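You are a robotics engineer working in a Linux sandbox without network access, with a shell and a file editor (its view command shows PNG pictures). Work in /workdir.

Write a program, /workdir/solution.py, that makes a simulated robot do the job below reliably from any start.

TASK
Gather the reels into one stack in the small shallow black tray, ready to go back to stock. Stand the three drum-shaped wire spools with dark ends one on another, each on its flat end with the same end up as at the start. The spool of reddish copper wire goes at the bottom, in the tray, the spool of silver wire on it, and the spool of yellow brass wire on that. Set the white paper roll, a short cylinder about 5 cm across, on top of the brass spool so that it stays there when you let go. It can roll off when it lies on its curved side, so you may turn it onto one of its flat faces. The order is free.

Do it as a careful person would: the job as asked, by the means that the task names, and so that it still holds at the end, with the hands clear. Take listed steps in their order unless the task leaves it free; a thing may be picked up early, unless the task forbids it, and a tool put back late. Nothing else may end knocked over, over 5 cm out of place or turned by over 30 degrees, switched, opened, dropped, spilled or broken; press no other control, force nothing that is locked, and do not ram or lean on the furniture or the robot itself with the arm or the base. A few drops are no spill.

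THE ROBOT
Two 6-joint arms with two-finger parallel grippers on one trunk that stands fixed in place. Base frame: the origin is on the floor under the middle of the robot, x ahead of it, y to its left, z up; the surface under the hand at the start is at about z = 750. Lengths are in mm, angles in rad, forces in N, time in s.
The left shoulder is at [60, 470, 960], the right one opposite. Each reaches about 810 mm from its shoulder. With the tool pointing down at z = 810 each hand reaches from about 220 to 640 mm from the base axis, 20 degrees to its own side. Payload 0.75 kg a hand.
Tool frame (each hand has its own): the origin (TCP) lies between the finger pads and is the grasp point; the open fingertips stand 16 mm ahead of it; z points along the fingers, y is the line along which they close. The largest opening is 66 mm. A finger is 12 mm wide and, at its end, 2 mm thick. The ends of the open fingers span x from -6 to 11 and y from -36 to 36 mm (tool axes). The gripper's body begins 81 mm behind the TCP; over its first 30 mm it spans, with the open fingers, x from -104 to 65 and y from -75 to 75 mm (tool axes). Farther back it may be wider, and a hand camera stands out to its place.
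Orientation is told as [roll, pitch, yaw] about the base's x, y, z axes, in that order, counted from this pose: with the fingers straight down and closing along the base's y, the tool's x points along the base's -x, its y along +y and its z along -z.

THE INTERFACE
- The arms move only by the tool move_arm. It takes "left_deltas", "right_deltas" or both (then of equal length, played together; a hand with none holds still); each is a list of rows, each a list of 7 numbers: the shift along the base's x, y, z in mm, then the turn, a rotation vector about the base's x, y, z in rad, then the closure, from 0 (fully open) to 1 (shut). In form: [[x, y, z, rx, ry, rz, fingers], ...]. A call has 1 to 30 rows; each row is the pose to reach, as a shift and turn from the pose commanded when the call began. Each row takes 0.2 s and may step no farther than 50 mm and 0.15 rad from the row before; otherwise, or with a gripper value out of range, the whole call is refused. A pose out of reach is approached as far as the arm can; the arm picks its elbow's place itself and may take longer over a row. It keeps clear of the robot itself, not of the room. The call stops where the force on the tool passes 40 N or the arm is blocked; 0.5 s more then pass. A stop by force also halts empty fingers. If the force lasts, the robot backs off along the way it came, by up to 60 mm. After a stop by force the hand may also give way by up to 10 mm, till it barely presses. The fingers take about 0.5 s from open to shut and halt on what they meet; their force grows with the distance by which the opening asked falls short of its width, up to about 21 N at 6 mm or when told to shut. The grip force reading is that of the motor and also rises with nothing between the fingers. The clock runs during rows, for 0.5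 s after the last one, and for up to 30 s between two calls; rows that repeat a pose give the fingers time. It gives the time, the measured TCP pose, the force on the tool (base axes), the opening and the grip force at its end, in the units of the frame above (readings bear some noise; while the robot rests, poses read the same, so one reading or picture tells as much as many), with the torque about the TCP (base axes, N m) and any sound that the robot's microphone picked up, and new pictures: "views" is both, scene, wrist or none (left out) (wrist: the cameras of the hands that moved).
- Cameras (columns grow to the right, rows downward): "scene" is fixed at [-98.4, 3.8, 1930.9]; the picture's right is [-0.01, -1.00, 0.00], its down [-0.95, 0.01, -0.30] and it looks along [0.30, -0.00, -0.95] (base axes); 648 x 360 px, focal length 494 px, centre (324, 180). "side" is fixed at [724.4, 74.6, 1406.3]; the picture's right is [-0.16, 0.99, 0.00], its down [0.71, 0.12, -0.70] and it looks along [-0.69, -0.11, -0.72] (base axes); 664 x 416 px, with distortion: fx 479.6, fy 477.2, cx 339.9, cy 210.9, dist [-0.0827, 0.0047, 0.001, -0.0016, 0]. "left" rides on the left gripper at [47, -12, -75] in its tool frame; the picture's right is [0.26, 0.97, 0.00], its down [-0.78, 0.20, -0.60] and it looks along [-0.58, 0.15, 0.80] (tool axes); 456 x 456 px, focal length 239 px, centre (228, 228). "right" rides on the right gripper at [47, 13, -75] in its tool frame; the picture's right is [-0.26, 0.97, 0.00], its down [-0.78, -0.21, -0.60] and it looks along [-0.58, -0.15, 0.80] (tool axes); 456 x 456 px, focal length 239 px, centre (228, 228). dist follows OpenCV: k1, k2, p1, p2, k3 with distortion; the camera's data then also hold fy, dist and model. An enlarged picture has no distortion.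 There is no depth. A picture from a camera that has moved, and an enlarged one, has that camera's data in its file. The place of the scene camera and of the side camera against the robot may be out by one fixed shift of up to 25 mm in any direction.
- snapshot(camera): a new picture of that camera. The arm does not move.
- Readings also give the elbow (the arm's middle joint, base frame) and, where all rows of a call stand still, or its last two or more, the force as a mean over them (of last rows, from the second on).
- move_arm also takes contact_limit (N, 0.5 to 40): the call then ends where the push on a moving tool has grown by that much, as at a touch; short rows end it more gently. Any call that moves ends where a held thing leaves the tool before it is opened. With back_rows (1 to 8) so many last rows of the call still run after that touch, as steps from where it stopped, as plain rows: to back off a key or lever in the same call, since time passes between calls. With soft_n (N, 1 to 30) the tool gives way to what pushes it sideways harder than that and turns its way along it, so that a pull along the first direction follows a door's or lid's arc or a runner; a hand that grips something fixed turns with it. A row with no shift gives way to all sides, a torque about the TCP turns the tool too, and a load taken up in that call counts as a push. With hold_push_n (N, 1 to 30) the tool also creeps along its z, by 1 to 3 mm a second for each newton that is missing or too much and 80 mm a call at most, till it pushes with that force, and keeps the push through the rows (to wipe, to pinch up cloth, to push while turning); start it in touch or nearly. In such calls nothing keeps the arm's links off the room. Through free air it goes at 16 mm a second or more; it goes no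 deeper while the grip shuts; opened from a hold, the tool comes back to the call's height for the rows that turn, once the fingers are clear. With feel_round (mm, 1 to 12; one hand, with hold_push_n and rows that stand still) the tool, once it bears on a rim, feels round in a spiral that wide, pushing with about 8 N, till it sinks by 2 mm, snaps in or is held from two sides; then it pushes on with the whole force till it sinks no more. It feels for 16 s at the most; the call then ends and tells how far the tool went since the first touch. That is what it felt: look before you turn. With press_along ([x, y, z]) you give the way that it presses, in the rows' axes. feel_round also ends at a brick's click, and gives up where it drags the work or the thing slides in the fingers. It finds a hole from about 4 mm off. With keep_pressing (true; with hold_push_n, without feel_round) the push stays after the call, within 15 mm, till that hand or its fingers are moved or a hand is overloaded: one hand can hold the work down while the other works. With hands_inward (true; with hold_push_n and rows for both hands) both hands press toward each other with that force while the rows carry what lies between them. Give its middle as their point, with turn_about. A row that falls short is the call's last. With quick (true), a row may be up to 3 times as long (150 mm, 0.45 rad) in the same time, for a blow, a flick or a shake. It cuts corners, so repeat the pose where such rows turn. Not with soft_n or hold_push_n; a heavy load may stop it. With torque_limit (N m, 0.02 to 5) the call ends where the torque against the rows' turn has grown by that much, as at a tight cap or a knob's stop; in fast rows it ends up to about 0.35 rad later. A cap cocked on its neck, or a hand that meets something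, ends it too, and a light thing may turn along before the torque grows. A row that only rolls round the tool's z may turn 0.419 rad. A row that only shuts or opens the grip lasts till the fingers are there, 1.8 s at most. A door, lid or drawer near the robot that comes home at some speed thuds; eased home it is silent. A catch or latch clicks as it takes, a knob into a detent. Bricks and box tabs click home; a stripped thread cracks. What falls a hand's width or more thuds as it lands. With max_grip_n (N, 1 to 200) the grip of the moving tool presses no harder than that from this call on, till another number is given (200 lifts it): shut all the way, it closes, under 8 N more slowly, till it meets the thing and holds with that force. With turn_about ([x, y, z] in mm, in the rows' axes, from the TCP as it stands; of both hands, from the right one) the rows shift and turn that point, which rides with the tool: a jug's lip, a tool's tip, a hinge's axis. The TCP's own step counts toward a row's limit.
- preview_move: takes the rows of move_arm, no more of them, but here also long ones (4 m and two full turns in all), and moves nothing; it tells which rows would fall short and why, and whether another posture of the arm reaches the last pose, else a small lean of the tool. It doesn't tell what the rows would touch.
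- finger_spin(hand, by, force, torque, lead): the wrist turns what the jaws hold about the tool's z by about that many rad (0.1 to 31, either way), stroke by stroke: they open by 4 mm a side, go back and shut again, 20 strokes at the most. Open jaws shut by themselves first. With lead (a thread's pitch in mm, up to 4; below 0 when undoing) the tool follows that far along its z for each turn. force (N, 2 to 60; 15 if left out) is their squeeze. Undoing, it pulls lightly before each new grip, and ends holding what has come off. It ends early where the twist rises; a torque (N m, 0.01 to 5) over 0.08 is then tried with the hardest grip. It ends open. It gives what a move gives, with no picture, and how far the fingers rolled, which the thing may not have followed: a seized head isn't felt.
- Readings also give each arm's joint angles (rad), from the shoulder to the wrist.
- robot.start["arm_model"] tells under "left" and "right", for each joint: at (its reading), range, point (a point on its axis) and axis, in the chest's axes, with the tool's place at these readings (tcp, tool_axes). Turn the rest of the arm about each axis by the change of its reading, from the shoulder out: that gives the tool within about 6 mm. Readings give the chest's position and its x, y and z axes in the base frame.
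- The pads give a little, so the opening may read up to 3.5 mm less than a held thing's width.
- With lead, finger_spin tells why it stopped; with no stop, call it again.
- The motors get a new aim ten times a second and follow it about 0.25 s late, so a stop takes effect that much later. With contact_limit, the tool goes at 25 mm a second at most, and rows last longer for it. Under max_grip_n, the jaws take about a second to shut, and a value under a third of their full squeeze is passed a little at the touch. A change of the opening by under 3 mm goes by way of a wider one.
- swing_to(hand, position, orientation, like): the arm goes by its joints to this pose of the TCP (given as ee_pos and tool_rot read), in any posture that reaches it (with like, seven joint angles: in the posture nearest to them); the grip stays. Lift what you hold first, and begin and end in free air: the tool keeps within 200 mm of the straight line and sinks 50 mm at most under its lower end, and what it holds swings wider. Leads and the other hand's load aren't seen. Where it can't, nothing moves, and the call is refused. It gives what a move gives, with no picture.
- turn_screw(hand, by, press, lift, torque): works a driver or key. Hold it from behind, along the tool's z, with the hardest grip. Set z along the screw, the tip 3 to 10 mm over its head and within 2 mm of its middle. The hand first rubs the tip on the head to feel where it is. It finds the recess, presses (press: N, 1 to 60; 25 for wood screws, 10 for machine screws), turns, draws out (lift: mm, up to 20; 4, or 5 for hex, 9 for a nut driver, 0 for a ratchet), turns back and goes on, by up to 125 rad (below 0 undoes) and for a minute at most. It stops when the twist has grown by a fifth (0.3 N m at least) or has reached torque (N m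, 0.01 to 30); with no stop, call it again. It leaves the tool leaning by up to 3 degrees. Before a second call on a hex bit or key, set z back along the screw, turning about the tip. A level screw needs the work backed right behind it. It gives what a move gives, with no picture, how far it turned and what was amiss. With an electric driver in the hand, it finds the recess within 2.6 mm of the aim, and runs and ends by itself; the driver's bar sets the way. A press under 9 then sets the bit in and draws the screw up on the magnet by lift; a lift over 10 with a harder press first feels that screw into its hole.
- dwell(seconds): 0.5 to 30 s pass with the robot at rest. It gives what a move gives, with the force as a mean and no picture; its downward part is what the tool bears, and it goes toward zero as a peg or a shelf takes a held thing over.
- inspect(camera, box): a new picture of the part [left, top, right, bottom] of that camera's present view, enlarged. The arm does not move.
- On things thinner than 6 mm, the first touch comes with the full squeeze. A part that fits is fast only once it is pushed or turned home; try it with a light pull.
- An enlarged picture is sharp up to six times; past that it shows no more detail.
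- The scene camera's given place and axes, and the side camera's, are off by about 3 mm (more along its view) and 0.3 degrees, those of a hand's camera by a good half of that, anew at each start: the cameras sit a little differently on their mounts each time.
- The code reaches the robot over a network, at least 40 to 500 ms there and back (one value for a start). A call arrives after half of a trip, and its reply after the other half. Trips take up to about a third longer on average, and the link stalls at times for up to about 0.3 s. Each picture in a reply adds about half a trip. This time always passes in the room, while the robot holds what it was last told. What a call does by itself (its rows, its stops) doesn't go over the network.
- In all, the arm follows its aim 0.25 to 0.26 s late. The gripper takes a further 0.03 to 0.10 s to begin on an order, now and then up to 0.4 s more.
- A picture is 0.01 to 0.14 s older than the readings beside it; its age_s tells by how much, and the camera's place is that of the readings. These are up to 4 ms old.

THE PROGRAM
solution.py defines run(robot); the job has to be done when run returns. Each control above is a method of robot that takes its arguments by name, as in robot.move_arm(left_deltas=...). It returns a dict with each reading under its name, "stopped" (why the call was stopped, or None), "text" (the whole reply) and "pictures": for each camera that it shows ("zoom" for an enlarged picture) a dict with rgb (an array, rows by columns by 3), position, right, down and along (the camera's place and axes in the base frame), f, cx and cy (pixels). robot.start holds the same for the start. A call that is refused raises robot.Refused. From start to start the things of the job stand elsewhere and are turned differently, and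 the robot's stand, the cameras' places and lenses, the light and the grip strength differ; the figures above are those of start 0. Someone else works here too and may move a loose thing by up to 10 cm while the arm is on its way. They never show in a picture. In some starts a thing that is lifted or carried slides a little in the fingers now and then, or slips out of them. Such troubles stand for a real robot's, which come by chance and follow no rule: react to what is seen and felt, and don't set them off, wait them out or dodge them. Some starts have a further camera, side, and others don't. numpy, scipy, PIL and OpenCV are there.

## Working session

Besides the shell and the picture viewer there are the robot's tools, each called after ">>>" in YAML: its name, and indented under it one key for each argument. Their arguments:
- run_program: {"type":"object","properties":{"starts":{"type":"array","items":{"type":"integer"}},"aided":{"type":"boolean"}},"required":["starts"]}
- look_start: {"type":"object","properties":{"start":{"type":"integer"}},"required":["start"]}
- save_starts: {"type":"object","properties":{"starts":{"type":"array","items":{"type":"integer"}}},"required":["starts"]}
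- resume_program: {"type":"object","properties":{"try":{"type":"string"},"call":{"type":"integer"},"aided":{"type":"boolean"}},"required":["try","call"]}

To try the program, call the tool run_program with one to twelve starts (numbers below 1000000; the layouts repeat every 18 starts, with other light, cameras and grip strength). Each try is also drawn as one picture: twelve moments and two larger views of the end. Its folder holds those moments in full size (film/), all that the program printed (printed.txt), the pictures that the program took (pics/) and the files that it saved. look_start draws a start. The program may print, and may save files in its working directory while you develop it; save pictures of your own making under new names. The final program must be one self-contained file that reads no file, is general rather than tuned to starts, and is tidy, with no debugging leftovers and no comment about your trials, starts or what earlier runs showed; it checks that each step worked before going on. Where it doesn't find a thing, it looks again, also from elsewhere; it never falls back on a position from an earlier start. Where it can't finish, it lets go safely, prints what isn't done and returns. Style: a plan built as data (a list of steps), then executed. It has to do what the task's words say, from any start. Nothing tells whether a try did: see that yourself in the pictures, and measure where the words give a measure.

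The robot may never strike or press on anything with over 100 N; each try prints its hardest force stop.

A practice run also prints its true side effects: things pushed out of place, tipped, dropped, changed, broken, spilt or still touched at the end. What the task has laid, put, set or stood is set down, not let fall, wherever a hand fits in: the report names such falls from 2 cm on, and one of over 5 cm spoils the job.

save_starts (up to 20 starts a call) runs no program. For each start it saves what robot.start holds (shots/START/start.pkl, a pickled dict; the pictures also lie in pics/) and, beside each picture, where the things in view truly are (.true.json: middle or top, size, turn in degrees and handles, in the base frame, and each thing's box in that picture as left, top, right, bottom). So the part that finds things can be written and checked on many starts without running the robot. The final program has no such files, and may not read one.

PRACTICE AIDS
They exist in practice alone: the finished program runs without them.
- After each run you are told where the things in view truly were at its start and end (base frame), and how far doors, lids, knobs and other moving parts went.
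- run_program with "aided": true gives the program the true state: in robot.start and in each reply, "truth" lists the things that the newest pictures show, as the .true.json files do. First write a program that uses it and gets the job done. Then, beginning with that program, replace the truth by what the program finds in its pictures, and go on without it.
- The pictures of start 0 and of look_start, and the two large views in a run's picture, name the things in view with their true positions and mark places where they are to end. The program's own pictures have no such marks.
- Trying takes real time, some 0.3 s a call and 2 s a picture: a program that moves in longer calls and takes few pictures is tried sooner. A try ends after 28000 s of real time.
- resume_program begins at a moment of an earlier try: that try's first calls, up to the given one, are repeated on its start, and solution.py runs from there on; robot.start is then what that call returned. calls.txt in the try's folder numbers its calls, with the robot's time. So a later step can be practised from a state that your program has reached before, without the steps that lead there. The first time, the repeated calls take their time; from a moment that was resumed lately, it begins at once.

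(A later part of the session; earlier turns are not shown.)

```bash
        self.checked = False
        thing.forget()

    def lose_load(self, arm):
        thing, arm.held = arm.held, None
        thing.last = arm.pose * arm.grip
        return thing

    def floor_under(self, point):
        """The point on the bench, or on the tray's floor, that lies under this one."""
        tray = self.things["tray"].pose
        inside = tray and (np.abs(tray.inverse().apply(point)[:2]) < (TRAY_L / 2 - 20, TRAY_W / 2 - 20)).all()
        return np.r_[point[:2], TABLE_Z + (TRAY_FLOOR if inside else 0)]

    def fit_resting(self, view, shape, point, reach, hops=8):
        """The best fit of a shape that rests in any way near the point."""
        floor = np.r_[point[:2], TABLE_Z] if shape is TRAY else self.floor_under(point)
        poses = sum(shape.rests(floor), [])
        if hops:
            poses += [pose.shifted(z * UP) for pose in poses[:1] if shape.cylinders for z in (-8, 0, 8)]
        return fit_shape(view, shape, starts_near(view, shape, poses, reach), spread(20, 0.06, 0.3, 12), hops=hops)

    def sightings(self, eye, view, shape, centre, reach, wanted):
        """Places in the view that still look like the shape when enlarged, and where no known thing stands."""
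        def is_new(point, taken):
            return all(np.linalg.norm((point - other)[:2]) > 35 for other in taken)

        taken = [thing.pose.p for thing in self.bench.known() if thing.shape.cylinders and shape.cylinders]
        guesses = [guess for poses in shape.rests(centre) for guess in search_shape(view, shape, poses, reach, 7)]
        fits = [self.fit_resting(view, shape, guess.p, 8, hops=0) for guess in guesses if is_new(guess.p, taken)]
        found = []
        for fit in sorted(fits, reverse=True)[:wanted + 5]:
            if len(found) < wanted and fit.support > 0.45 and is_new(fit.pose.p, taken + found):
                fit = self.fit_resting(eye.view(fit.pose.apply(shape.hull(20))), shape, fit.pose.p, 14)
                if fit.support > 0.58 and fit.seen > 0.3 and is_new(fit.pose.p, taken + found):
                    found.append(fit.pose.p)
        return [(shape, point) for point in found]

    def examine(self, shape, point):
        """Look closely at a sighting, from other sides too if need be, and enter it under its name."""
        for turned in range(3):
            arm = self.watch(None, np.r_[point[:2], TABLE_Z + 15], turned=turned)
            if arm is None:
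                return
            self.bench.loosen(arm)
            view = arm.view(Pose(point).apply(shape.hull(40)))
            fit = self.fit_resting(view, shape, point, 45)
            name = wire_colour(view, fit.pose) if shape is SPOOL else "tray" if shape is TRAY else "roll"
            if fit.support > GOOD_FIT + 0.04 and fit.seen > 0.6 and name:
                floor = np.r_[fit.pose.p[:2], TABLE_Z] if shape is TRAY else self.floor_under(fit.pose.p)
                rest = min(sum(shape.rests(floor), []), key=lambda pose: np.abs(pose.R - fit.expected.R).sum())
                self.things[name].base = None
                self.bench.put(self.things[name], rest, spread(30, 0.006, 0.3, 0.5))
                self.bench.learn(arm, self.things[name], fit)
                return

    # ---- steps

    def missing(self):
        return [thing for thing in self.things.values() if thing.pose is None]

    def find_things(self):
        """Find what is missing: near where it last was, then in the scene picture, then all over the bench."""
        last_places = [np.r_[thing.last.p[:2], TABLE_Z] for thing in self.missing() if thing.last]
        for place in last_places + [None] + SWEEP:
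            shapes = [thing.shape for thing in self.missing()]
            if not shapes:
                break
            if place is None:
                for arm in self.arms:
                    self.park(arm)
                eye, (centre, reach) = self.scene, WORK_AREA
            else:
                eye, centre, reach = self.watch(None, place, 230.0), place, (125.0, 125.0)
            if eye:
                view = eye.view()
                seen = [sighting for shape in dict.fromkeys(shapes)
                        for sighting in self.sightings(eye, view, shape, centre, reach, shapes.count(shape))]
                for shape, point in sorted(seen, key=lambda sighting: sighting[1][1]):
                    self.examine(shape, point)
        if self.missing():
            raise Setback("can't find the " + ", the ".join(thing.name for thing in self.missing()))

    def stack(self, thing, base):
        grasp = next((way for way in grasps(self.bench, thing, base)[:12]
                      if way.arm.reaches([way.pose(thing).shifted(80 * UP), way.pose(thing)])), None)
        if grasp is None:
            raise Setback(f"no arm can take the {thing.name} to the {base.name}")
        self.checked = False
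        self.take(grasp, thing)
        self.set_on(grasp, base)
        self.check_stand(grasp.arm, thing)

    def take(self, grasp, thing):
        arm, shape = grasp.arm, thing.shape
        top = max(post[3] for post in shape.footprint(thing.pose))
        above = top + 29 - grasp.pose(thing).p[2]
        self.travel(arm, grasp.pose(thing).shifted((above + 40) * UP))
        if arm.mount_support < 0.85:
            arm.calibrate()
        self.require(arm, thing)
        for attempt in range(6):
            self.approach(arm, grasp.pose(thing).shifted(above * UP))
            self.require(arm, thing)
            off, side = arm.pose.step_to(grasp.pose(thing)), arm.pose.R[:, 1]
            slack = 1 + 0.25 * attempt
            if (abs(off[:3] @ side) < 0.35 * (33 - shape.radius) * slack and np.linalg.norm(off[3:]) < 0.04 * slack
                    and abs(off[:3] @ np.cross(side, UP)) < 2 * slack):
                break
        else:
            raise Setback(f"the hand doesn't come to rest over the {thing.name}")
        if not self.lower(arm, grasp.pose(thing).p[2], 0.0):
            raise Setback(f"the fingers met something on their way down round the {thing.name}")
        arm.set_fingers(1.0)
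        if not 2 * shape.radius - 12 < arm.gap < 2 * shape.radius + 3:
            self.lose(thing)
            raise Setback(f"the fingers didn't close on the {thing.name}")
        arm.held, arm.grip = thing, arm.pose.inverse() * thing.pose
        arm.grip.p[1] = 0.0
        thing.forget()
        self.rise(arm, 25)
        self.measure_grip(arm, arm.view(load_points(arm)))

    def set_on(self, grasp, base):
        arm, thing, tilt = grasp.arm, grasp.arm.held, grasp.tilt + grasp.tip
        cost, yaw = best_setting(self.bench, arm, arm.grip, thing, base, tilt)
        if cost == math.inf:
            raise Setback(f"the {thing.name} sits badly in the fingers")

        def goal():
            return setting(arm.grip, thing.shape, base, yaw, tilt)

        for pose in outlooks(self.bench, arm, base, goal())[:12:4]:
            self.travel(arm, pose)
            if self.measure(arm, self.picture(arm, base), base):
                break
        else:
            self.lose(base)
            raise Setback(f"the {base.name} is not where it was")
        self.travel(arm, goal().shifted(26 * UP))
        for attempt in range(6):
            self.approach(arm, goal().shifted(12 * UP))
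            self.measure(arm, self.picture(arm, base), base)
            off, slack = arm.pose.step_to(goal()), 1 + 0.25 * attempt
            if np.linalg.norm(off[:2]) < 1.6 * slack and np.linalg.norm(off[3:5]) < 0.03 * slack:
                break
        else:
            raise Setback(f"the hand doesn't come to rest over the {base.name}")
        if not self.lower(arm, goal().p[2], 3.0):
            raise Setback(f"the {thing.name} met something above the {base.name}")
        standing = np.r_[(arm.pose * arm.grip).p[:2], base.seat[2] + thing.shape.height / 2]
        self.let_go(arm)
        self.bench.put(thing, Pose(standing), spread(4, 0.02, 0.15, 1.5))
        thing.base = base
        self.rise(arm, 55)

    def let_go(self, arm):
        arm.held = None
        arm.set_fingers(0.0)

    def check_stand(self, arm, thing):
        """See that a thing stands level and centred on its base."""
        for turned in range(3):
            eye = self.watch(arm, thing.pose.p, without=thing.pile(), turned=turned)
            if eye:
                view = self.picture(eye, *thing.pile()[:2])
                self.measure(eye, view, thing.base)
                if self.measure(eye, view, thing):
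                    break
        else:
            self.lose(thing)
            raise Setback(f"the {thing.name} doesn't stand where it was set")
        off = thing.base.pose.inverse().apply(thing.pose.p)
        if np.hypot(off[0] / (5 if thing.base.shape is TRAY else 1), off[1]) > 6:
            thing.base = None
            raise Setback(f"the {thing.name} stands off centre")

    def check_all(self):
        self.checked = True

    def recover(self):
        """Leave the hands empty and free after a setback."""
        for arm in self.arms:
            if arm.closure:
                self.let_go(arm)
            if not arm.parked:
                arm.move(arm.pose.shifted(55 * UP), pace=12)


# -------------------------------------------------------------------- plan

@dataclass
class Step:
    what: str
    action: object
    done: object
    names: tuple = ()


def stacking(name, base):
    return Step(f"stand the {name} on the {base}", Job.stack, lambda job, thing, base: thing.base is base, (name, base))


PLAN = [
    Step("find the tray, the spools and the roll", Job.find_things, lambda job: not job.missing()),
    stacking("copper spool", "tray"),
    stacking("silver spool", "copper spool"),
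    stacking("brass spool", "silver spool"),
    stacking("roll", "brass spool"),
    Step("check the stack", Job.check_all, lambda job: job.checked),
]
SETBACKS = 8


def run(robot):
    job = Job(robot)

    def things(step):
        return [job.things[name] for name in step.names]

    def left_to_do():
        return [step for step in PLAN if not step.done(job, *things(step))]

    setbacks = 0
    while left_to_do() and setbacks < SETBACKS:
        step = left_to_do()[0]
        try:
            step.action(job, *things(step))
        except Setback as why:
            print(f"While trying to {step.what}: {why}.")
            setbacks += 1
            job.recover()
    for arm in job.arms:
        job.park(arm)
    print("Not done: " + "; ".join(step.what for step in left_to_do()) + "." if left_to_do() else "The stack stands.")
E
cat > dev/hook.py <<'E'


# ---- development hooks
import pickle as _pk, time as _tm, traceback as _tb
_out = open('out.txt', 'w', buffering=1); _ims = []; _st = dict(t=0, truth={}, n=0); _dump = []
_NM = {'copper spool': 'copper wire spool', 'silver spool': 'silver wire spool', 'brass spool': 'brass wire spool', 'roll': 'tag roll', 'tray': 'black tray'}
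def _log(*a): print('%5.0f' % _st['t'], *a, file=_out)
def _r(v, n=1): return '[' + ' '.join('%.*f' % (n, x) for x in v) + ']'
def _draw(view, shape, fit, others, label):
    im = np.ascontiguousarray((np.clip(view.rgb / 255, 0, 1) ** .7 * 255).astype(np.uint8))
    im[view.mask == 0] = im[view.mask == 0] * .75 + np.array([0, 0, 50])
    for u in view.outline(shape, fit.pose, others)[1]:
        cv2.circle(im, tuple(int(x) for x in u.round()), 1, (255, 0, 0) if fit.support > GOOD_FIT else (255, 0, 255), -1)
    cv2.putText(im, label, (3, 20), 0, .7, (0, 160, 0), 2, cv2.LINE_AA)
    cv2.imwrite('v%03d.jpg' % len(_ims), im[..., ::-1], [1, 80]); _ims.append(label)
_fit = fit_shape
def fit_shape(view, shape, starts, prior, expected=None, others=(), hops=8):
    f = _fit(view, shape, starts, prior, expected, others, hops)
    if hops:
        who = _tb.extract_stack(limit=2)[0].name; e = f.expected.step_to(f.pose)
        _log('    v%03d %-12s %-6s sup %.2f seen %.2f d %s %s sd %s' % (len(_ims), who, type(shape).__name__[:6], f.support, f.seen, _r(e[:3]), _r(np.degrees(e[3:])), _r(np.sqrt(np.diag(np.linalg.inv(prior)))[:3] / 2)))
        if _DUMP: _pk.dump((cv2.imencode('.png', view.rgb.astype(np.uint8))[1], view.mask, view.focal, view.centre, (view.camera.p, view.camera.R), type(shape).__name__, [(s.p, s.R) for s in starts], prior, expected and (expected.p, expected.R), [(type(s).__name__, p.p, p.R) for s, p in others], (f.pose.p, f.pose.R), f.support), open('f%03d.pkl' % len(_ims), 'wb'))
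        _draw(view, shape, f, others, '%d %s %.2f' % (len(_ims), who[:9], f.support))
    return f
_DUMP = True
def _wrap(cls, name, show=None):
    f = getattr(cls, name)
    def g(self, *a, **k):
        d = ' '.join(getattr(x, 'name', None) or getattr(x, 'side', None) or (isinstance(x, Grasp) and '%s yaw %.2f tilt %.2f tip %.1f' % (x.arm.side, x.yaw, x.tilt, x.tip)) or (isinstance(x, np.ndarray) and _r(x, 0)) or '' for x in a)
        if not show: _log(name, d)
        r = f(self, *a, **k)
        if show: _log('  ', name, show(self, r, *a))
        return r
    setattr(cls, name, g)
for _n in ('take', 'set_on', 'check_stand', 'examine', 'recover', 'lose', 'lose_load'): _wrap(Job, _n)
def _res(self, r, arm, goal): e = goal.step_to(arm.pose); return '%s to %s off %s %.1fdeg gap %.1f' % (arm.side[0], _r(goal.p, 0), _r(e[:3]), np.degrees(np.linalg.norm(e[3:])), arm.gap)
_wrap(Job, 'approach', _res); _wrap(Job, 'travel', _res)
_wrap(Job, 'lower', lambda s, r, arm, h, b: '%s z off %.1f gap %.1f F %s' % (r, arm.pose.p[2] - h, arm.gap, _st.get(arm.side + '_force')))
_wrap(Arm, 'set_fingers', lambda s, r, c: 'gap %.1f grip %s at %s' % (s.gap, _st.get(s.side + '_grip_force'), _r(s.pose.p)))
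_wrap(Job, 'measure_grip', lambda s, r, arm, v: '%s axis %s' % (_r(arm.grip.p), _r(arm.grip.R[:, 2], 2)))
class _Robot:
    def __init__(s, r): s._r = r; s.start = r.start; s.Refused = r.Refused
    def __getattr__(s, n):
        f = getattr(s._r, n)
        def g(**k):
            r = f(**k)
            _st['t'] = r.get('time_s', _st['t']); _st.update({x: r[x] for x in r if x.endswith('force')})
            if r.get('stopped'): _log('STOPPED', r['stopped'])
            snd = [l for l in r.get('text', '').split('\n') if 'sound' in l.lower() or 'heard' in l.lower() or 'thud' in l.lower()]
            if snd: _log('SOUND', snd)
            if n == 'preview_move' and 'fall short' in r['text']: _log('PREVIEW', r['text'][:150])
            for x in r.get('truth') or []:
                if x['name'] in _NM.values() and 'centre' in x:
                    old = _st['truth'].get(x['name'])
                    if old is None or np.abs(np.array(old) - x['centre']).max() > 1: _log('TRUTH', x['name'], x['centre'], x.get('yaw'))
                    _st['truth'][x['name']] = x['centre']
            return r
        return g
_run = run
_print = print
def print(*a, **k):
    if 'file' not in k: _log('PRINT', *a)
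    _print(*a, **k)
def run(robot):
    t = _tm.time()
    try: _run(_Robot(robot))
    finally: _log('real %.0f s' % (_tm.time() - t))
E
python3 - <<'E'
p='/workdir/dev/hook.py'; s=open(p).read()
s=s.replace("_run = run\n","for _s in PLAN: _s.action = getattr(Job, _s.action.__name__)\n_run = run\n")
open(p,'w').write(s)
E
dev/mk.sh dev/hook.py; cat > dev/an30.py <<'E'
from lib import *
class R: pass
for s in range(18):
    rb=R(); rb.start=pickle.load(open(f'/workdir/shots/{s}/start.pkl','rb')); job=Job(rb)
    T={}
    for f in glob.glob(f'/workdir/shots/{s}/pics/*.true.json'):
        d=json.load(open(f)); d=d if isinstance(d,list) else d.get('things',d)
        for x in d:
            if 'centre' in x or x['name'] not in T: T[x['name']]=x
    T['black tray'].setdefault('centre',T['black tray'].get('top'))
    for n,t in job.things.items():
        job.bench.put(t,truth(T.values(),{'tray':'black tray','roll':'tag roll'}.get(n,n.replace(' spool',' wire spool')))[1],spread(1,1,1))
    line='%2d'%s; t0=time.time()
    for st in PLAN[1:5]:
        th,base=[job.things[n] for n in st.names]
        G=grasps(job.bench,th,base)
        if not G: line+=' | NONE'; continue
        g=G[0]; P=g.pose(th); grip=P.inverse()*th.pose
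        c,yaw=best_setting(job.bench,g.arm,grip,th,base,g.tilt+g.tip); S=setting(grip,th.shape,base,yaw,g.tilt+g.tip)
        line+=' | %s t%5.2f tw%5.1f cl%3.0f s%.1f> tw%5.1f c%.1f'%(g.arm.side[0],g.tilt,g.arm.chain.twist(P),clearance(P.apply(OPEN_HAND),job.bench.posts([th])),strain(g.arm,P),g.arm.chain.twist(S),c)
        job.bench.put(th,Pose(base.seat+th.shape.height/2*UP),spread(1,1,1)); th.base=base
    print(line,'%.1fs'%(time.time()-t0))
E
cd dev; python3 an30.py
```

```text
1371 solution.py
 0 | r t 0.30 tw  0.9 cl 25 s0.3> tw -0.9 c0.3 | r t 0.30 tw  1.8 cl 31 s0.2> tw -0.9 c0.1 | l t 0.30 tw  1.2 cl 47 s0.1> tw  0.0 c0.1 | r t 0.00 tw -0.5 cl 24 s0.0> tw  0.3 c1.3 1.4s
 1 | r t 0.45 tw  1.8 cl 22 s0.2> tw -0.9 c0.5 | r t 0.30 tw  1.2 cl 23 s0.1> tw -0.9 c0.1 | l t 0.45 tw -1.2 cl 53 s0.1> tw  0.3 c0.0 | r t-0.25 tw -1.4 cl 45 s0.1> tw -0.6 c0.1 1.4s
 2 | l t 0.15 tw -1.8 cl 27 s0.2> tw  0.9 c0.2 | r t 0.30 tw  1.2 cl 12 s0.1> tw -0.3 c0.5 | l t 0.30 tw  1.5 cl 36 s0.1> tw  0.3 c0.0 | r t-0.25 tw -2.4 cl 75 s0.3> tw -0.6 c0.1 1.3s
 3 | l t 0.60 tw -1.5 cl 27 s0.1> tw  0.9 c1.9 | r t 0.45 tw  1.8 cl 17 s0.2> tw -0.9 c0.1 | l t 0.45 tw  1.2 cl 63 s0.1> tw  0.0 c0.1 | r t-0.25 tw -0.2 cl 45 s0.0> tw -0.9 c0.1 1.3s
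 4 | l t 0.45 tw -0.9 cl 28 s0.1> tw  0.6 c0.6 | l t 0.45 tw -0.3 cl 56 s0.2> tw  0.6 c0.2 | l t 0.45 tw -1.2 cl115 s0.1> tw  0.0 c0.0 | r t-0.25 tw  1.9 cl 80 s0.2> tw -0.3 c1.0 0.8s
 5 | r t 0.15 tw  0.0 cl 33 s0.0> tw -0.6 c0.2 | r t 0.15 tw -1.2 cl 39 s0.1> tw -0.6 c0.0 | r t 0.60 tw -0.3 cl 57 s0.6> tw -0.9 c0.0 | r t 0.00 tw  1.5 cl 24 s0.1> tw -0.9 c0.2 1.1s
 6 | l t 0.45 tw -1.5 cl 23 s0.1> tw -0.9 c0.8 | r t 0.45 tw  0.9 cl 33 s0.1> tw  0.0 c0.1 | l t 0.30 tw -1.2 cl 95 s0.1> tw -0.0 c0.0 | r t-0.38 tw -2.6 cl 61 s0.4> tw -0.6 c0.0 1.4s
 7 | l t 0.30 tw -1.8 cl 31 s0.2> tw  1.2 c0.3 | r t 0.60 tw  1.8 cl 25 s0.2> tw -0.3 c0.4 | l t 0.00 tw -0.6 cl 46 s0.0> tw  0.0 c0.0 | r t-0.38 tw -3.0 cl 28 s1.3> tw -0.6 c0.2 1.3s
 8 | l t 0.30 tw -1.8 cl 36 s0.2> tw  0.6 c0.4 | r t 0.30 tw  1.8 cl 25 s0.2> tw -1.2 c0.2 | l t 0.30 tw -0.9 cl 25 s0.1> tw  0.0 c0.0 | r t-0.25 tw  2.7 cl 60 s1.2> tw -0.6 c0.1 1.8s
 9 | l t 0.30 tw -1.8 cl 22 s0.2> tw  1.2 c0.4 | r t 0.45 tw  1.8 cl 20 s0.2> tw -0.6 c0.1 | l t 0.15 tw -1.2 cl 33 s0.1> tw  0.3 c0.0 | r t-0.50 tw -1.4 cl 23 s0.1> tw -0.6 c0.0 1.5s
10 | r t 0.30 tw  0.0 cl 24 s0.0> tw -0.6 c0.6 | r t 0.45 tw -1.2 cl 44 s0.1> tw -0.6 c0.1 | l t 0.45 tw  0.9 cl 30 s0.1> tw  0.0 c0.1 | r t-0.25 tw  1.1 cl 31 s0.1> tw -0.6 c0.0 1.3s
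11 | l t 0.45 tw -1.2 cl 40 s0.1> tw  0.9 c0.8 | r t 0.60 tw  0.9 cl 47 s0.1> tw -0.6 c0.4 | l t 0.30 tw -1.2 cl 76 s0.1> tw  0.0 c0.1 | r t 0.00 tw  0.1 cl148 s0.0> tw -0.6 c0.4 1.2s
12 | r t 0.30 tw -0.6 cl 23 s0.1> tw -0.9 c0.3 | r t 0.30 tw  1.2 cl 31 s0.1> tw -0.6 c0.1 | l t 0.60 tw  1.2 cl 62 s0.1> tw  0.3 c0.3 | r t 0.00 tw  1.3 cl 24 s0.1> tw -0.6 c0.2 1.3s
13 | l t 0.45 tw -1.2 cl 24 s0.1> tw  0.9 c1.1 | r t 0.30 tw -0.9 cl 24 s0.1> tw -0.6 c0.1 | l t 0.45 tw  1.2 cl 77 s0.1> tw  0.0 c0.0 | r t-0.25 tw -0.5 cl 73 s0.0> tw -0.6 c0.0 1.3s
14 | r t 0.30 tw  0.0 cl 25 s0.3> tw -1.2 c0.3 | r t 0.45 tw  1.8 cl 25 s0.2> tw -1.2 c0.1 | l t 0.45 tw  1.2 cl 54 s0.1> tw  0.3 c0.0 | r t-0.38 tw  0.9 cl 40 s0.0> tw -0.9 c0.1 1.5s
15 | l t 0.45 tw -1.2 cl 43 s0.1> tw  0.9 c0.9 | l t 0.45 tw  0.0 cl 37 s0.3> tw  0.6 c0.2 | l t 0.45 tw  1.2 cl 63 s0.1> tw  0.3 c0.0 | r t-0.38 tw  1.3 cl 83 s0.1> tw -0.6 c0.1 1.1s
16 | r t 0.15 tw  1.8 cl 27 s0.3> tw -0.6 c0.2 | r t 0.30 tw  1.8 cl 31 s0.2> tw -0.6 c0.0 | l t 0.30 tw -1.2 cl 35 s0.1> tw  0.0 c0.0 | r t-0.25 tw -2.4 cl 76 s0.9> tw -0.6 c0.1 1.6s
17 | l t 0.15 tw -1.8 cl 13 s0.2> tw  0.6 c0.2 | r t 0.45 tw  1.8 cl 33 s0.2> tw -0.3 c0.3 | l t 0.30 tw -1.5 cl 29 s0.1> tw  0.3 c0.0 | r t-0.38 tw -0.6 cl 25 s0.0> tw -0.6 c0.0 1.5s
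```

```bash
cd /workdir; ls; wc -l src/*.py dev/hook.py dev/lib.py; cat dev/mk.sh; cat src/10_geometry.py
```

```text
__pycache__
dev
pics
runs
shots
solution.py
src
start0
view
  225 src/10_geometry.py
  248 src/20_vision.py
  197 src/30_arm.py
  112 src/40_bench.py
  165 src/50_plan.py
  356 src/60_job.py
   68 dev/hook.py
   33 dev/lib.py
 1404 total
#!/bin/bash
# mk.sh [extra files]: solution.py from the sources
cd /workdir; cat src/[0-9]*.py "$@" > solution.py; python3 -m py_compile solution.py && wc -l solution.py
import itertools
import math
from dataclasses import dataclass

import cv2
import numpy as np
from scipy import ndimage
from scipy.spatial.transform import Rotation

# Lengths are in mm, angles in rad, forces in N.
TABLE_Z = 750.0
SPOOL_R, SPOOL_H, FLANGE_H, WIRE_R, HUB_R = 29.85, 26.0, 3.0, 25.0, 7.9
ROLL_R, ROLL_L = 25.0, 40.0
TRAY_L, TRAY_W, TRAY_H, TRAY_FLOOR = 150.0, 80.0, 16.0, 4.0
TRAY_CORNER, TRAY_RIM, TRAY_FILLET = 30.0, 1.2, 8.0
UP = np.array([0.0, 0.0, 1.0])


# ---------------------------------------------------------------- geometry

def unit(v):
    return v / np.linalg.norm(v, axis=-1, keepdims=True)


def turn(vector):
    return Rotation.from_rotvec(vector).as_matrix()


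def turn_vector(matrix):
    return Rotation.from_matrix(matrix).as_rotvec()


def turn_onto(a, b):
    """The smallest turn that takes the direction a to the direction b."""
    axis = np.cross(a, b)
    size = np.linalg.norm(axis)
    return turn(axis * math.atan2(size, a @ b) / size) if size > 1e-9 else np.eye(3)


def angle_between(a, b):
    return math.atan2(np.linalg.norm(np.cross(a, b)), a @ b)


def wrap(angle, period=2 * math.pi):
    return (angle + period / 2) % period - period / 2


def ramp(value, good, bad):
    """A cost that is 0 up to good and 1 at bad."""
    return max(0.0, (value - good) / (bad - good)) ** 2


def heading(yaw):
    return np.array([math.cos(yaw), math.sin(yaw), 0.0])


def yaw_of(v):
    return math.atan2(v[1], v[0])


class Pose:
    """A frame: its origin p and its axes, the columns of R."""

    def __init__(self, p=(0, 0, 0), R=np.eye(3)):
        self.p, self.R = np.array(p, float), np.array(R, float)

    def __mul__(self, other):
        return Pose(self.p + self.R @ other.p, self.R @ other.R)

    def inverse(self):
        return Pose(-self.R.T @ self.p, self.R.T)

    def apply(self, points):
        return points @ self.R.T + self.p

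    def shifted(self, shift):
        return Pose(self.p + shift, self.R)

    def nudged(self, step):
        """Shifted by step[:3] and turned about its own origin by step[3:]."""
        return Pose(self.p + step[:3], turn(step[3:]) @ self.R)

    def step_to(self, other):
        return np.r_[other.p - self.p, turn_vector(other.R @ self.R.T)]


FINGERS_DOWN = np.diag([-1.0, 1.0, -1.0])


def tool_axes(yaw, tilt):
    """Tool axes with a level closing line; the fingers lean from straight down toward yaw by tilt."""
    return turn(UP * yaw) @ turn([0.0, -tilt, 0.0]) @ FINGERS_DOWN


# ------------------------------------------------------------------ shapes
# A shape gives, for an eye in its own frame, points on its visible edges, their tangents and their weights.

def ring(radius, z, count, weight):
    a = np.arange(count) * 2 * math.pi / count
    c, s, o = np.cos(a), np.sin(a), np.zeros(count)
    return np.c_[radius * c, radius * s, o + z], np.c_[-s, c, o], o + weight


def joined(parts):
    return tuple(np.concatenate(column) for column in zip(*parts))


def behind_cylinder(points, eye, radius, bottom, top):
    """Which points a cylinder round the z axis hides from the eye."""
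    ray = eye - points
    a = (ray[:, :2] ** 2).sum(1) + 1e-9
    b = (ray[:, :2] * points[:, :2]).sum(1)
    root = np.sqrt(np.maximum(b * b - a * ((points[:, :2] ** 2).sum(1) - (radius - 0.1) ** 2), 0))
    rise = np.where(np.abs(ray[:, 2]) < 1e-6, 1e-6, ray[:, 2])
    t0, t1 = (bottom + 0.1 - points[:, 2]) / rise, (top - 0.1 - points[:, 2]) / rise
    enter = np.maximum.reduce([(-b - root) / a, np.minimum(t0, t1), np.zeros(len(a))])
    leave = np.minimum.reduce([(-b + root) / a, np.maximum(t0, t1), np.ones(len(a))])
    return leave > enter


class Shape:
    cylinders = ()
    darker = 0.0        # how surely its full-weight edges are darker inside than outside, on the bench
    pale = False

    def hides(self, points, eye):
        hidden = np.zeros(len(points), bool)
        for cylinder in self.cylinders:
            hidden |= behind_cylinder(points, eye, *cylinder)
        return hidden

    def edges(self, eye):
        points, tangents, weights = self.all_edges(eye)
        seen = ~self.hides(points, eye)
        return points[seen], tangents[seen], weights[seen]

    def hull(self, spare=0.0):
        return np.vstack([ring(self.radius + spare, side * (self.height / 2 + spare), 24, 0)[0] for side in (-1, 1)])

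    def rests(self, point):
        """The ways in which it can rest on a level surface at the point."""
        lying = [Pose(point + self.radius * UP, turn(yaw * UP) @ turn([0, math.pi / 2, 0]))
                 for yaw in np.arange(12) * math.pi / 12]
        return [[Pose(point + self.height / 2 * UP)], lying]

    def footprint(self, pose):
        """Upright posts that cover it, as rows of x, y, radius and top."""
        axis = pose.R[:, 2]
        lean = np.linalg.norm(axis[:2])
        radius = math.hypot(self.radius, lean * self.height / 4)
        top = pose.p[2] + lean * self.radius + abs(axis[2]) * self.height / 2
        return [(*(pose.p + side * axis * self.height / 4)[:2], radius, top) for side in (-1, 1)]


class Spool(Shape):
    """Its origin is in its middle and z points through the top end."""
    radius, height, darker = SPOOL_R, SPOOL_H, 0.3
    top = SPOOL_H / 2
    cylinders = ((SPOOL_R, top - FLANGE_H, top), (WIRE_R, -top, top), (SPOOL_R, -top, FLANGE_H - top))

    def all_edges(self, eye):
        parts = [ring(HUB_R, self.top, 24, 0.5)]
        for z, face in ((self.top, 1), (self.top - FLANGE_H, -1), (FLANGE_H - self.top, 1), (-self.top, -1)):
            points, tangents, weights = ring(SPOOL_R, z, 72, 1.0)
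            crease = (face * (eye[2] - z) > 0) & (((eye - points) * points)[:, :2].sum(1) > 0)
            parts.append((points, tangents, np.where(crease, 0.4, weights)))
        return joined(parts)


class Roll(Shape):
    """Its origin is in its middle and z is its axis."""
    radius, height, pale = ROLL_R, ROLL_L, True
    cylinders = ((ROLL_R, -ROLL_L / 2, ROLL_L / 2),)

    def all_edges(self, eye):
        parts = [ring(ROLL_R, side * ROLL_L / 2, 80, 1.0) for side in (-1, 1)]
        z = np.linspace(-0.46, 0.46, 22) * ROLL_L
        spread = math.acos(min(1.0, ROLL_R / max(np.linalg.norm(eye[:2]), 1e-6)))
        for side in (-1, 1):
            line = ROLL_R * heading(yaw_of(eye) + side * spread) + np.outer(z, UP)
            parts.append((line, np.tile(UP, (len(z), 1)), np.ones(len(z))))
        return joined(parts)


class Tray(Shape):
    """Its origin is in the middle of its underside and x runs along it."""
    radius, height, darker = TRAY_L / 2, TRAY_H, 0.9

    def __init__(self):
        corner = np.array([TRAY_L / 2 - TRAY_CORNER, TRAY_W / 2 - TRAY_CORNER, 0.0])
        core, outward = [], []
        for k, signs in enumerate([(1, 1, 0), (-1, 1, 0), (-1, -1, 0), (1, -1, 0)]):
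            here, following = corner * signs, corner * (-signs[1], signs[0], 0)
            for a in np.linspace(0, math.pi / 2, 12):
                core.append(here)
                outward.append(heading(k * math.pi / 2 + a))
            for t in np.linspace(0, 1, int(np.linalg.norm(following - here) / 4))[1:-1]:
                core.append(here + t * (following - here))
                outward.append(outward[-1])
        self.outward = np.array(outward)
        self.outline = np.array(core) + TRAY_CORNER * self.outward

    def all_edges(self, eye):
        ray = eye - self.outline - TRAY_H / 2 * UP
        out = (ray * self.outward).sum(1)
        grazed = unit(ray[:, 2:] * self.outward - out[:, None] * UP)
        rim = self.outline - TRAY_RIM * self.outward + (TRAY_H - TRAY_RIM) * UP
        fillet = self.outline + TRAY_FILLET * (UP - self.outward + grazed)
        tangents, near, wall = np.cross(UP, self.outward), out > 0, out > 0.3 * ray[:, 2]
        outline = np.where(near[:, None], fillet, rim + TRAY_RIM * grazed)
        return joined([(outline, tangents, np.where(wall, 0.4, 1.0)),
                       ((rim - TRAY_RIM * grazed)[wall], tangents[wall], np.full(wall.sum(), 0.3))])

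    def hull(self, spare=0.0):
        outline = (self.outline + spare * self.outward)[::3]
        return np.vstack([outline - spare * UP, outline + (TRAY_H + spare) * UP])

    def rests(self, point):
        return [[Pose(point, turn(yaw * UP)) for yaw in np.arange(24) * math.pi / 24]]

    def footprint(self, pose):
        return [(x, y, 2.0, z + TRAY_H) for x, y, z in pose.apply((self.outline - self.outward)[::2])]


SPOOL, ROLL, TRAY = Spool(), Roll(), Tray()
```

```bash
cd /workdir; cat src/20_vision.py
```

```text
# ------------------------------------------------------------------ vision

# The shares of red, green and blue in each wire, under light that leaves the bench white.
WIRES = {"copper spool": (0.51, 0.31, 0.18), "silver spool": (0.32, 0.335, 0.345), "brass spool": (0.405, 0.365, 0.23)}


def camera_of(picture):
    axes = np.array([picture["right"], picture["down"], picture["along"]]).T
    return Pose(picture["position"], Rotation.from_matrix(axes).as_matrix())


class View:
    """A picture and its camera. mask marks the pixels that may show the thing sought."""

    def __init__(self, picture, camera=None):
        self.camera = camera or camera_of(picture)
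        self.focal = picture["f"]
        self.centre = np.array([picture["cx"], picture["cy"]]) - 0.5
        self.rgb = np.asarray(picture["rgb"], np.float32)
        self.mask = np.zeros(self.rgb.shape[:2], np.uint8)
        self.mask[3:-3, 3:-3] = 1
        r, g, b = np.moveaxis(self.rgb, 2, 0)
        self.grey = cv2.GaussianBlur((r + g + b) / 3, (0, 0), 0.7)
        self.yellow = cv2.GaussianBlur((r + g) / 2 - b, (0, 0), 1.2)
        self.bright = np.percentile(self.grey[::4, ::4], 85)
        self._directions = {}

    def project(self, points):
        local = (points - self.camera.p) @ self.camera.R
        return self.centre + self.focal * local[..., :2] / np.maximum(local[..., 2:], 1.0)

    def shows(self, pixels):
        return self.sample(self.mask, pixels, 0) > 0

    @staticmethod
    def sample(image, pixels, order=1):
        return ndimage.map_coordinates(image, [pixels[..., 1], pixels[..., 0]], order=order, mode="nearest")

    def box(self, points):
        """The part of the picture, shaped like the whole, that shows as much of the points as it can."""
        size, pixels = np.array(self.mask.shape[::-1], float), self.project(points)
        low, high = np.clip(pixels.min(0), 0, size), np.clip(pixels.max(0), 0, size)
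        span = size * np.clip(((high - low) / size).max(), 0.2, 1.0)
        corner = np.clip((low + high - span) / 2, 0, size - span)
        return [int(value) for value in np.r_[corner, corner + span]]

    def cover(self, points, margin):
        """Mask out a convex body, given by its corners, and an angle of margin round it."""
        hull = cv2.convexHull(np.clip(self.project(points), -2e4, 2e4).round().astype(np.int32))
        cv2.fillConvexPoly(self.mask, hull, 0)
        cv2.polylines(self.mask, [hull], True, 0, 2 * round(margin * self.focal) + 1)

    def outline(self, shape, pose, others=()):
        """The shape's edge points that this view shows: own coordinates, pixels, pixel normals, weights."""
        points, tangents, weights = shape.edges(pose.inverse().apply(self.camera.p))
        placed = pose.apply(points)
        pixels = self.project(placed)
        along = unit(self.project(pose.apply(points + 0.1 * tangents)) - pixels + 1e-9)
        seen = self.shows(pixels)
        for other, other_pose in others:
            into = other_pose.inverse()
            seen &= ~other.hides(into.apply(placed), into.apply(self.camera.p))
        normals = np.c_[-along[:, 1], along[:, 0]]
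        normals *= np.where(((pixels - self.project(pose.p)) * normals).sum(1) < 0, -1, 1)[:, None]
        return points[seen], pixels[seen], normals[seen], weights[seen]

    def edges_across(self, pixels, normals, reach, darker, count=4):
        """The strongest edges along each outward normal: their offsets, and strengths from 0 to 1."""
        offsets = np.arange(-reach - 1, reach + 1.01, 0.5)
        sideways = np.c_[normals[:, 1], -normals[:, 0]]
        grid = (pixels[:, None, None] + offsets[:, None, None] * normals[:, None, None]
                + np.array([-1.5, 0.0, 1.5])[:, None] * sideways[:, None, None])
        grey = self.sample(self.grey, grid).mean(2)
        rise = np.gradient(grey, 0.5, axis=1)
        slope = np.hypot(rise, 2 * np.gradient(self.sample(self.yellow, grid).mean(2), 0.5, axis=1))
        strength = slope ** 2 / (slope ** 2 + 3.0 ** 2)
        onto_bench = (rise > 0) * np.clip(np.roll(grey, -2, axis=1) / (0.5 * self.bright), 0, 1) ** 2
        strength *= 1 - darker[:, None] * (1 - onto_bench)
        slope = slope * (grey + 20) ** 1.2
        before, here, after = slope[:, :-2], slope[:, 1:-1], slope[:, 2:]
        peak = (here > before) & (here >= after) & self.shows(grid[:, 1:-1, 1])
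        place = offsets[1:-1] + 0.25 * (after - before) / np.maximum(2 * here - before - after, 1e-6)
        strength = strength[:, 1:-1] * peak
        best = np.argsort(-strength, axis=1)[:, :count]
        return np.take_along_axis(place, best, 1), np.take_along_axis(strength, best, 1)

    def directions(self, blur):
        """For each pixel a complex number: its edge's strength, at twice the angle of the edge's normal."""
        if blur not in self._directions:
            xx = yy = xy = 0
            for image in (self.grey, 2 * self.yellow):
                gy, gx = np.gradient(image)
                xx, yy, xy = xx + gx * gx, yy + gy * gy, xy + gx * gy
            sharp = np.dstack([xx - yy, 2 * xy]) * (self.mask / (xx + yy + 4.0 ** 2))[..., None]
            blurred = cv2.GaussianBlur(sharp, (0, 0), blur) @ np.array([1, 1j], np.complex64)
            self._directions[blur] = blurred / (np.abs(blurred) + 0.4 / blur)
        return self._directions[blur]

    def paleness(self, points):
        """How like white paper the picture is at the points, from 0 to 1."""
        pixels = self.project(points)
        grey, yellow = self.sample(self.grey, pixels) + 1, self.sample(self.yellow, pixels)
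        return np.clip((grey / self.bright - 0.45) / 0.3, 0, 1) * np.clip((0.45 - np.abs(yellow) / grey) / 0.15, 0, 1)


@dataclass
class Fit:
    pose: Pose
    expected: Pose
    support: float = 0.0            # share of the visible outline that lies on edges of the picture
    seen: float = 0.0               # share of the outline that is in view
    information: np.ndarray = 0.0   # what the picture tells of the pose
    score: float = -9.0

    def __lt__(self, other):
        return self.score < other.score


def spread(shift, tilt, spin, height=None):
    """The information matrix of a pose that is known to these standard deviations."""
    return np.diag(1.0 / np.array([shift, shift, height or shift, tilt, tilt, spin]) ** 2)


def settle_shape(view, shape, pose, expected, prior, others, reach):
    """Move the shape from pose till its outline lies on the nearest edges, held near expected by prior."""
    for reach_now, widths, caution in ((reach, reach * np.array([1, 0.7, 0.5, 0.3, 0.2]), 3), (3, (1.2, 1, 0.8), 0)):
        points, pixels, normals, weights = view.outline(shape, pose, others)
        if len(points) < 12:
            return Fit(pose, expected)
        offsets, strengths = view.edges_across(pixels, normals, reach_now, shape.darker * (weights == 1))
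        alone = (strengths[:, 0] / (strengths.sum(1) + 1e-6)) ** caution    # lone edges can't be mistaken

        def across(candidate):
            return ((view.project(candidate.apply(points)) - pixels) * normals).sum(1)

        slopes = np.array([across(pose.nudged(step)) / step.sum()
                           for step in np.diag([0.1, 0.1, 0.1, 0.002, 0.002, 0.002])]).T
        for width in widths:
            misses = offsets - across(pose)[:, None]
            pulls = strengths / (1 + (misses / width) ** 2 / 2) ** 2
            rows = np.arange(len(points)), pulls.argmax(1)
            trust = pulls[rows] * weights * alone / max(width, 1.5) ** 2
            information = (slopes.T * trust) @ slopes
            pull = slopes.T @ (trust * misses[rows]) + prior @ pose.step_to(expected)
            pose = pose.nudged(np.linalg.solve(information + prior, pull))
    agreement = (strengths * np.exp(-0.5 * ((offsets - across(pose)[:, None]) / 0.9) ** 2)).max(1)
    support = float(agreement @ weights / weights.sum())
    seen = min(1.0, weights.sum() / shape.edges(pose.inverse().apply(view.camera.p))[2].sum())
    off = pose.step_to(expected)
    return Fit(pose, expected, support, seen, information, support * min(1.0, 0.6 + seen) - 0.006 * off @ prior @ off)


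def fit_shape(view, shape, starts, prior, expected=None, others=(), hops=8):
    """The best fit from any of starts, held near expected or else its start. Hops take it off neighbouring edges."""
    fits = sorted((settle_shape(view, shape, start, expected or start, prior, others, 8.0) for start in starts),
                  reverse=True)
    best, chance = fits[0], np.random.default_rng(0)
    for fit in (fits * 5)[:5]:
        for _ in range(hops):
            hop = np.linalg.cholesky(np.linalg.inv(fit.information / 40 + prior)) @ chance.standard_normal(6)
            fit = max(fit, settle_shape(view, shape, fit.pose.nudged(hop), fit.expected, prior, others, 6.0))
        best = max(best, fit)
        if best.support > 0.74:
            break
    return best


def starts_near(view, shape, poses, reach):
    """For each of poses, its likeliest shifts of up to reach."""
    count = math.ceil(4 / len(poses))
    return [start for pose in poses for start in search_shape(view, shape, [pose], (reach, reach), count) or [pose]]


def search_shape(view, shape, poses, reach, count):
    """The likeliest places of the shape within reach (in x, in y) of any of poses, in their level plane."""
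    distance = np.linalg.norm(poses[0].p - view.camera.p)
    blur = max(1.0, round(2.6 * view.focal / distance) / 2)
    directions, pitch = view.directions(blur), 1.3 * blur * distance / view.focal
    xs, ys = (np.arange(-half, half + pitch, pitch) for half in reach)
    shifts = np.stack(np.meshgrid(xs, ys, [0.0], indexing="ij"), -1)[:, :, 0]
    tile = max(8, int(0.12 * distance / pitch))
    scores = np.zeros((len(poses), len(xs), len(ys)), np.float32)
    for k, i, j in itertools.product(range(len(poses)), range(0, len(xs), tile), range(0, len(ys), tile)):
        cells = np.s_[i:i + tile, j:j + tile]
        scores[k][cells] = outline_scores(view, directions, shape, poses[k], shifts[cells])
    best = scores.max(0)
    peaks = np.argwhere((best == ndimage.maximum_filter(best, int(14 / pitch) | 1)) & (best > 0.1))
    peaks = sorted(peaks, key=lambda ij: -best[tuple(ij)])[:count]
    return [poses[scores[:, i, j].argmax()].shifted(shifts[i, j]) for i, j in peaks]


def outline_scores(view, directions, shape, pose, shifts):
    """How well the outline matches the edge directions at each of some nearby shifts."""
    centred = pose.shifted(shifts.mean((0, 1)))
    if (centred.p - view.camera.p) @ view.camera.R[:, 2] < 40:
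        return 0.0
    points, tangents, weights = (a[::2] for a in shape.edges(centred.inverse().apply(view.camera.p)))
    outline = view.project(centred.apply(points))
    along = unit(view.project(centred.apply(points + 0.1 * tangents)) - outline + 1e-9)
    pattern = (along[:, 1] - 1j * along[:, 0]) ** 2 * weights
    middles = view.project(pose.p + shifts)
    size = np.linalg.norm(centred.p - view.camera.p) / np.linalg.norm(pose.p + shifts - view.camera.p, axis=2)
    u, v = (np.clip(middles[..., k, None] + 0.5 + size[..., None] * (outline - view.project(centred.p))[:, k],
                    0, view.mask.shape[1 - k] - 1).astype(int) for k in (0, 1))
    shown = view.mask[v, u]
    scores = ((directions[v, u] * shown) @ pattern.conj()).real / np.maximum(shown @ weights, 0.6 * weights.sum())
    return scores * view.paleness(pose.p + shifts + 0.8 * shape.radius * UP) if shape.pale else scores


def wire_colour(view, pose):
    """The name of the wire on a spool, or None if the picture doesn't show it plainly."""
    points = np.vstack([ring(WIRE_R, z, 72, 0)[0] for z in np.linspace(-8, 8, 9)])
    pixels = view.project(pose.apply(points[~SPOOL.hides(points, pose.inverse().apply(view.camera.p))]))
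    pixels = pixels[view.shows(pixels)]
    if len(pixels) < 30:
        return None
    white = view.rgb[view.grey >= 0.9 * view.bright].mean(0)
    colour = np.array([view.sample(channel, pixels).mean() for channel in np.moveaxis(view.rgb, 2, 0)]) / white
    miss, name = min((np.linalg.norm(colour / colour.sum() - shares), name) for name, shares in WIRES.items())
    return name if miss < 0.055 else None


class Fingertips(Shape):
    """The edges of the two fingers that stand out against the bench, in the tool frame."""
    TIP_FRONT, TIP_BACK = np.array([8.55, 0.75, 17.1]), np.array([-1.5, 0.4, 16.2])
    RIDGE, INNER = np.array([0.151, 0.468, -0.871]), np.array([-0.341, 0.094, -0.935])

    def __init__(self, gap):
        self.half = np.array([0.0, gap / 2, 0.0])

    def all_edges(self, eye):
        parts = []
        for start, way, length, count in ((self.TIP_FRONT, self.RIDGE, 30, 24), (self.TIP_BACK, self.INNER, 30, 24),
                                          (self.TIP_FRONT, unit(self.TIP_BACK - self.TIP_FRONT), 8.5, 8)):
            line = self.half + start + np.outer(np.linspace(1.5, length, count), way)
            for mirror in ([1, 1, 1], [1, -1, 1]):
                parts.append((line * mirror, np.tile(way * mirror, (count, 1)), np.ones(count)))
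        return joined(parts)

    def bodies(self):
        """The corners of each finger."""
        flip = np.array([-1, 1, 1])
        corners = np.array([self.TIP_FRONT, self.TIP_BACK, self.TIP_FRONT + 85 * self.RIDGE,
                            self.TIP_FRONT + 80 * self.INNER * flip, self.TIP_BACK + 85 * self.INNER,
                            self.TIP_BACK + 85 * self.RIDGE * flip]) + self.half
        return corners, corners * [1, -1, 1]
```

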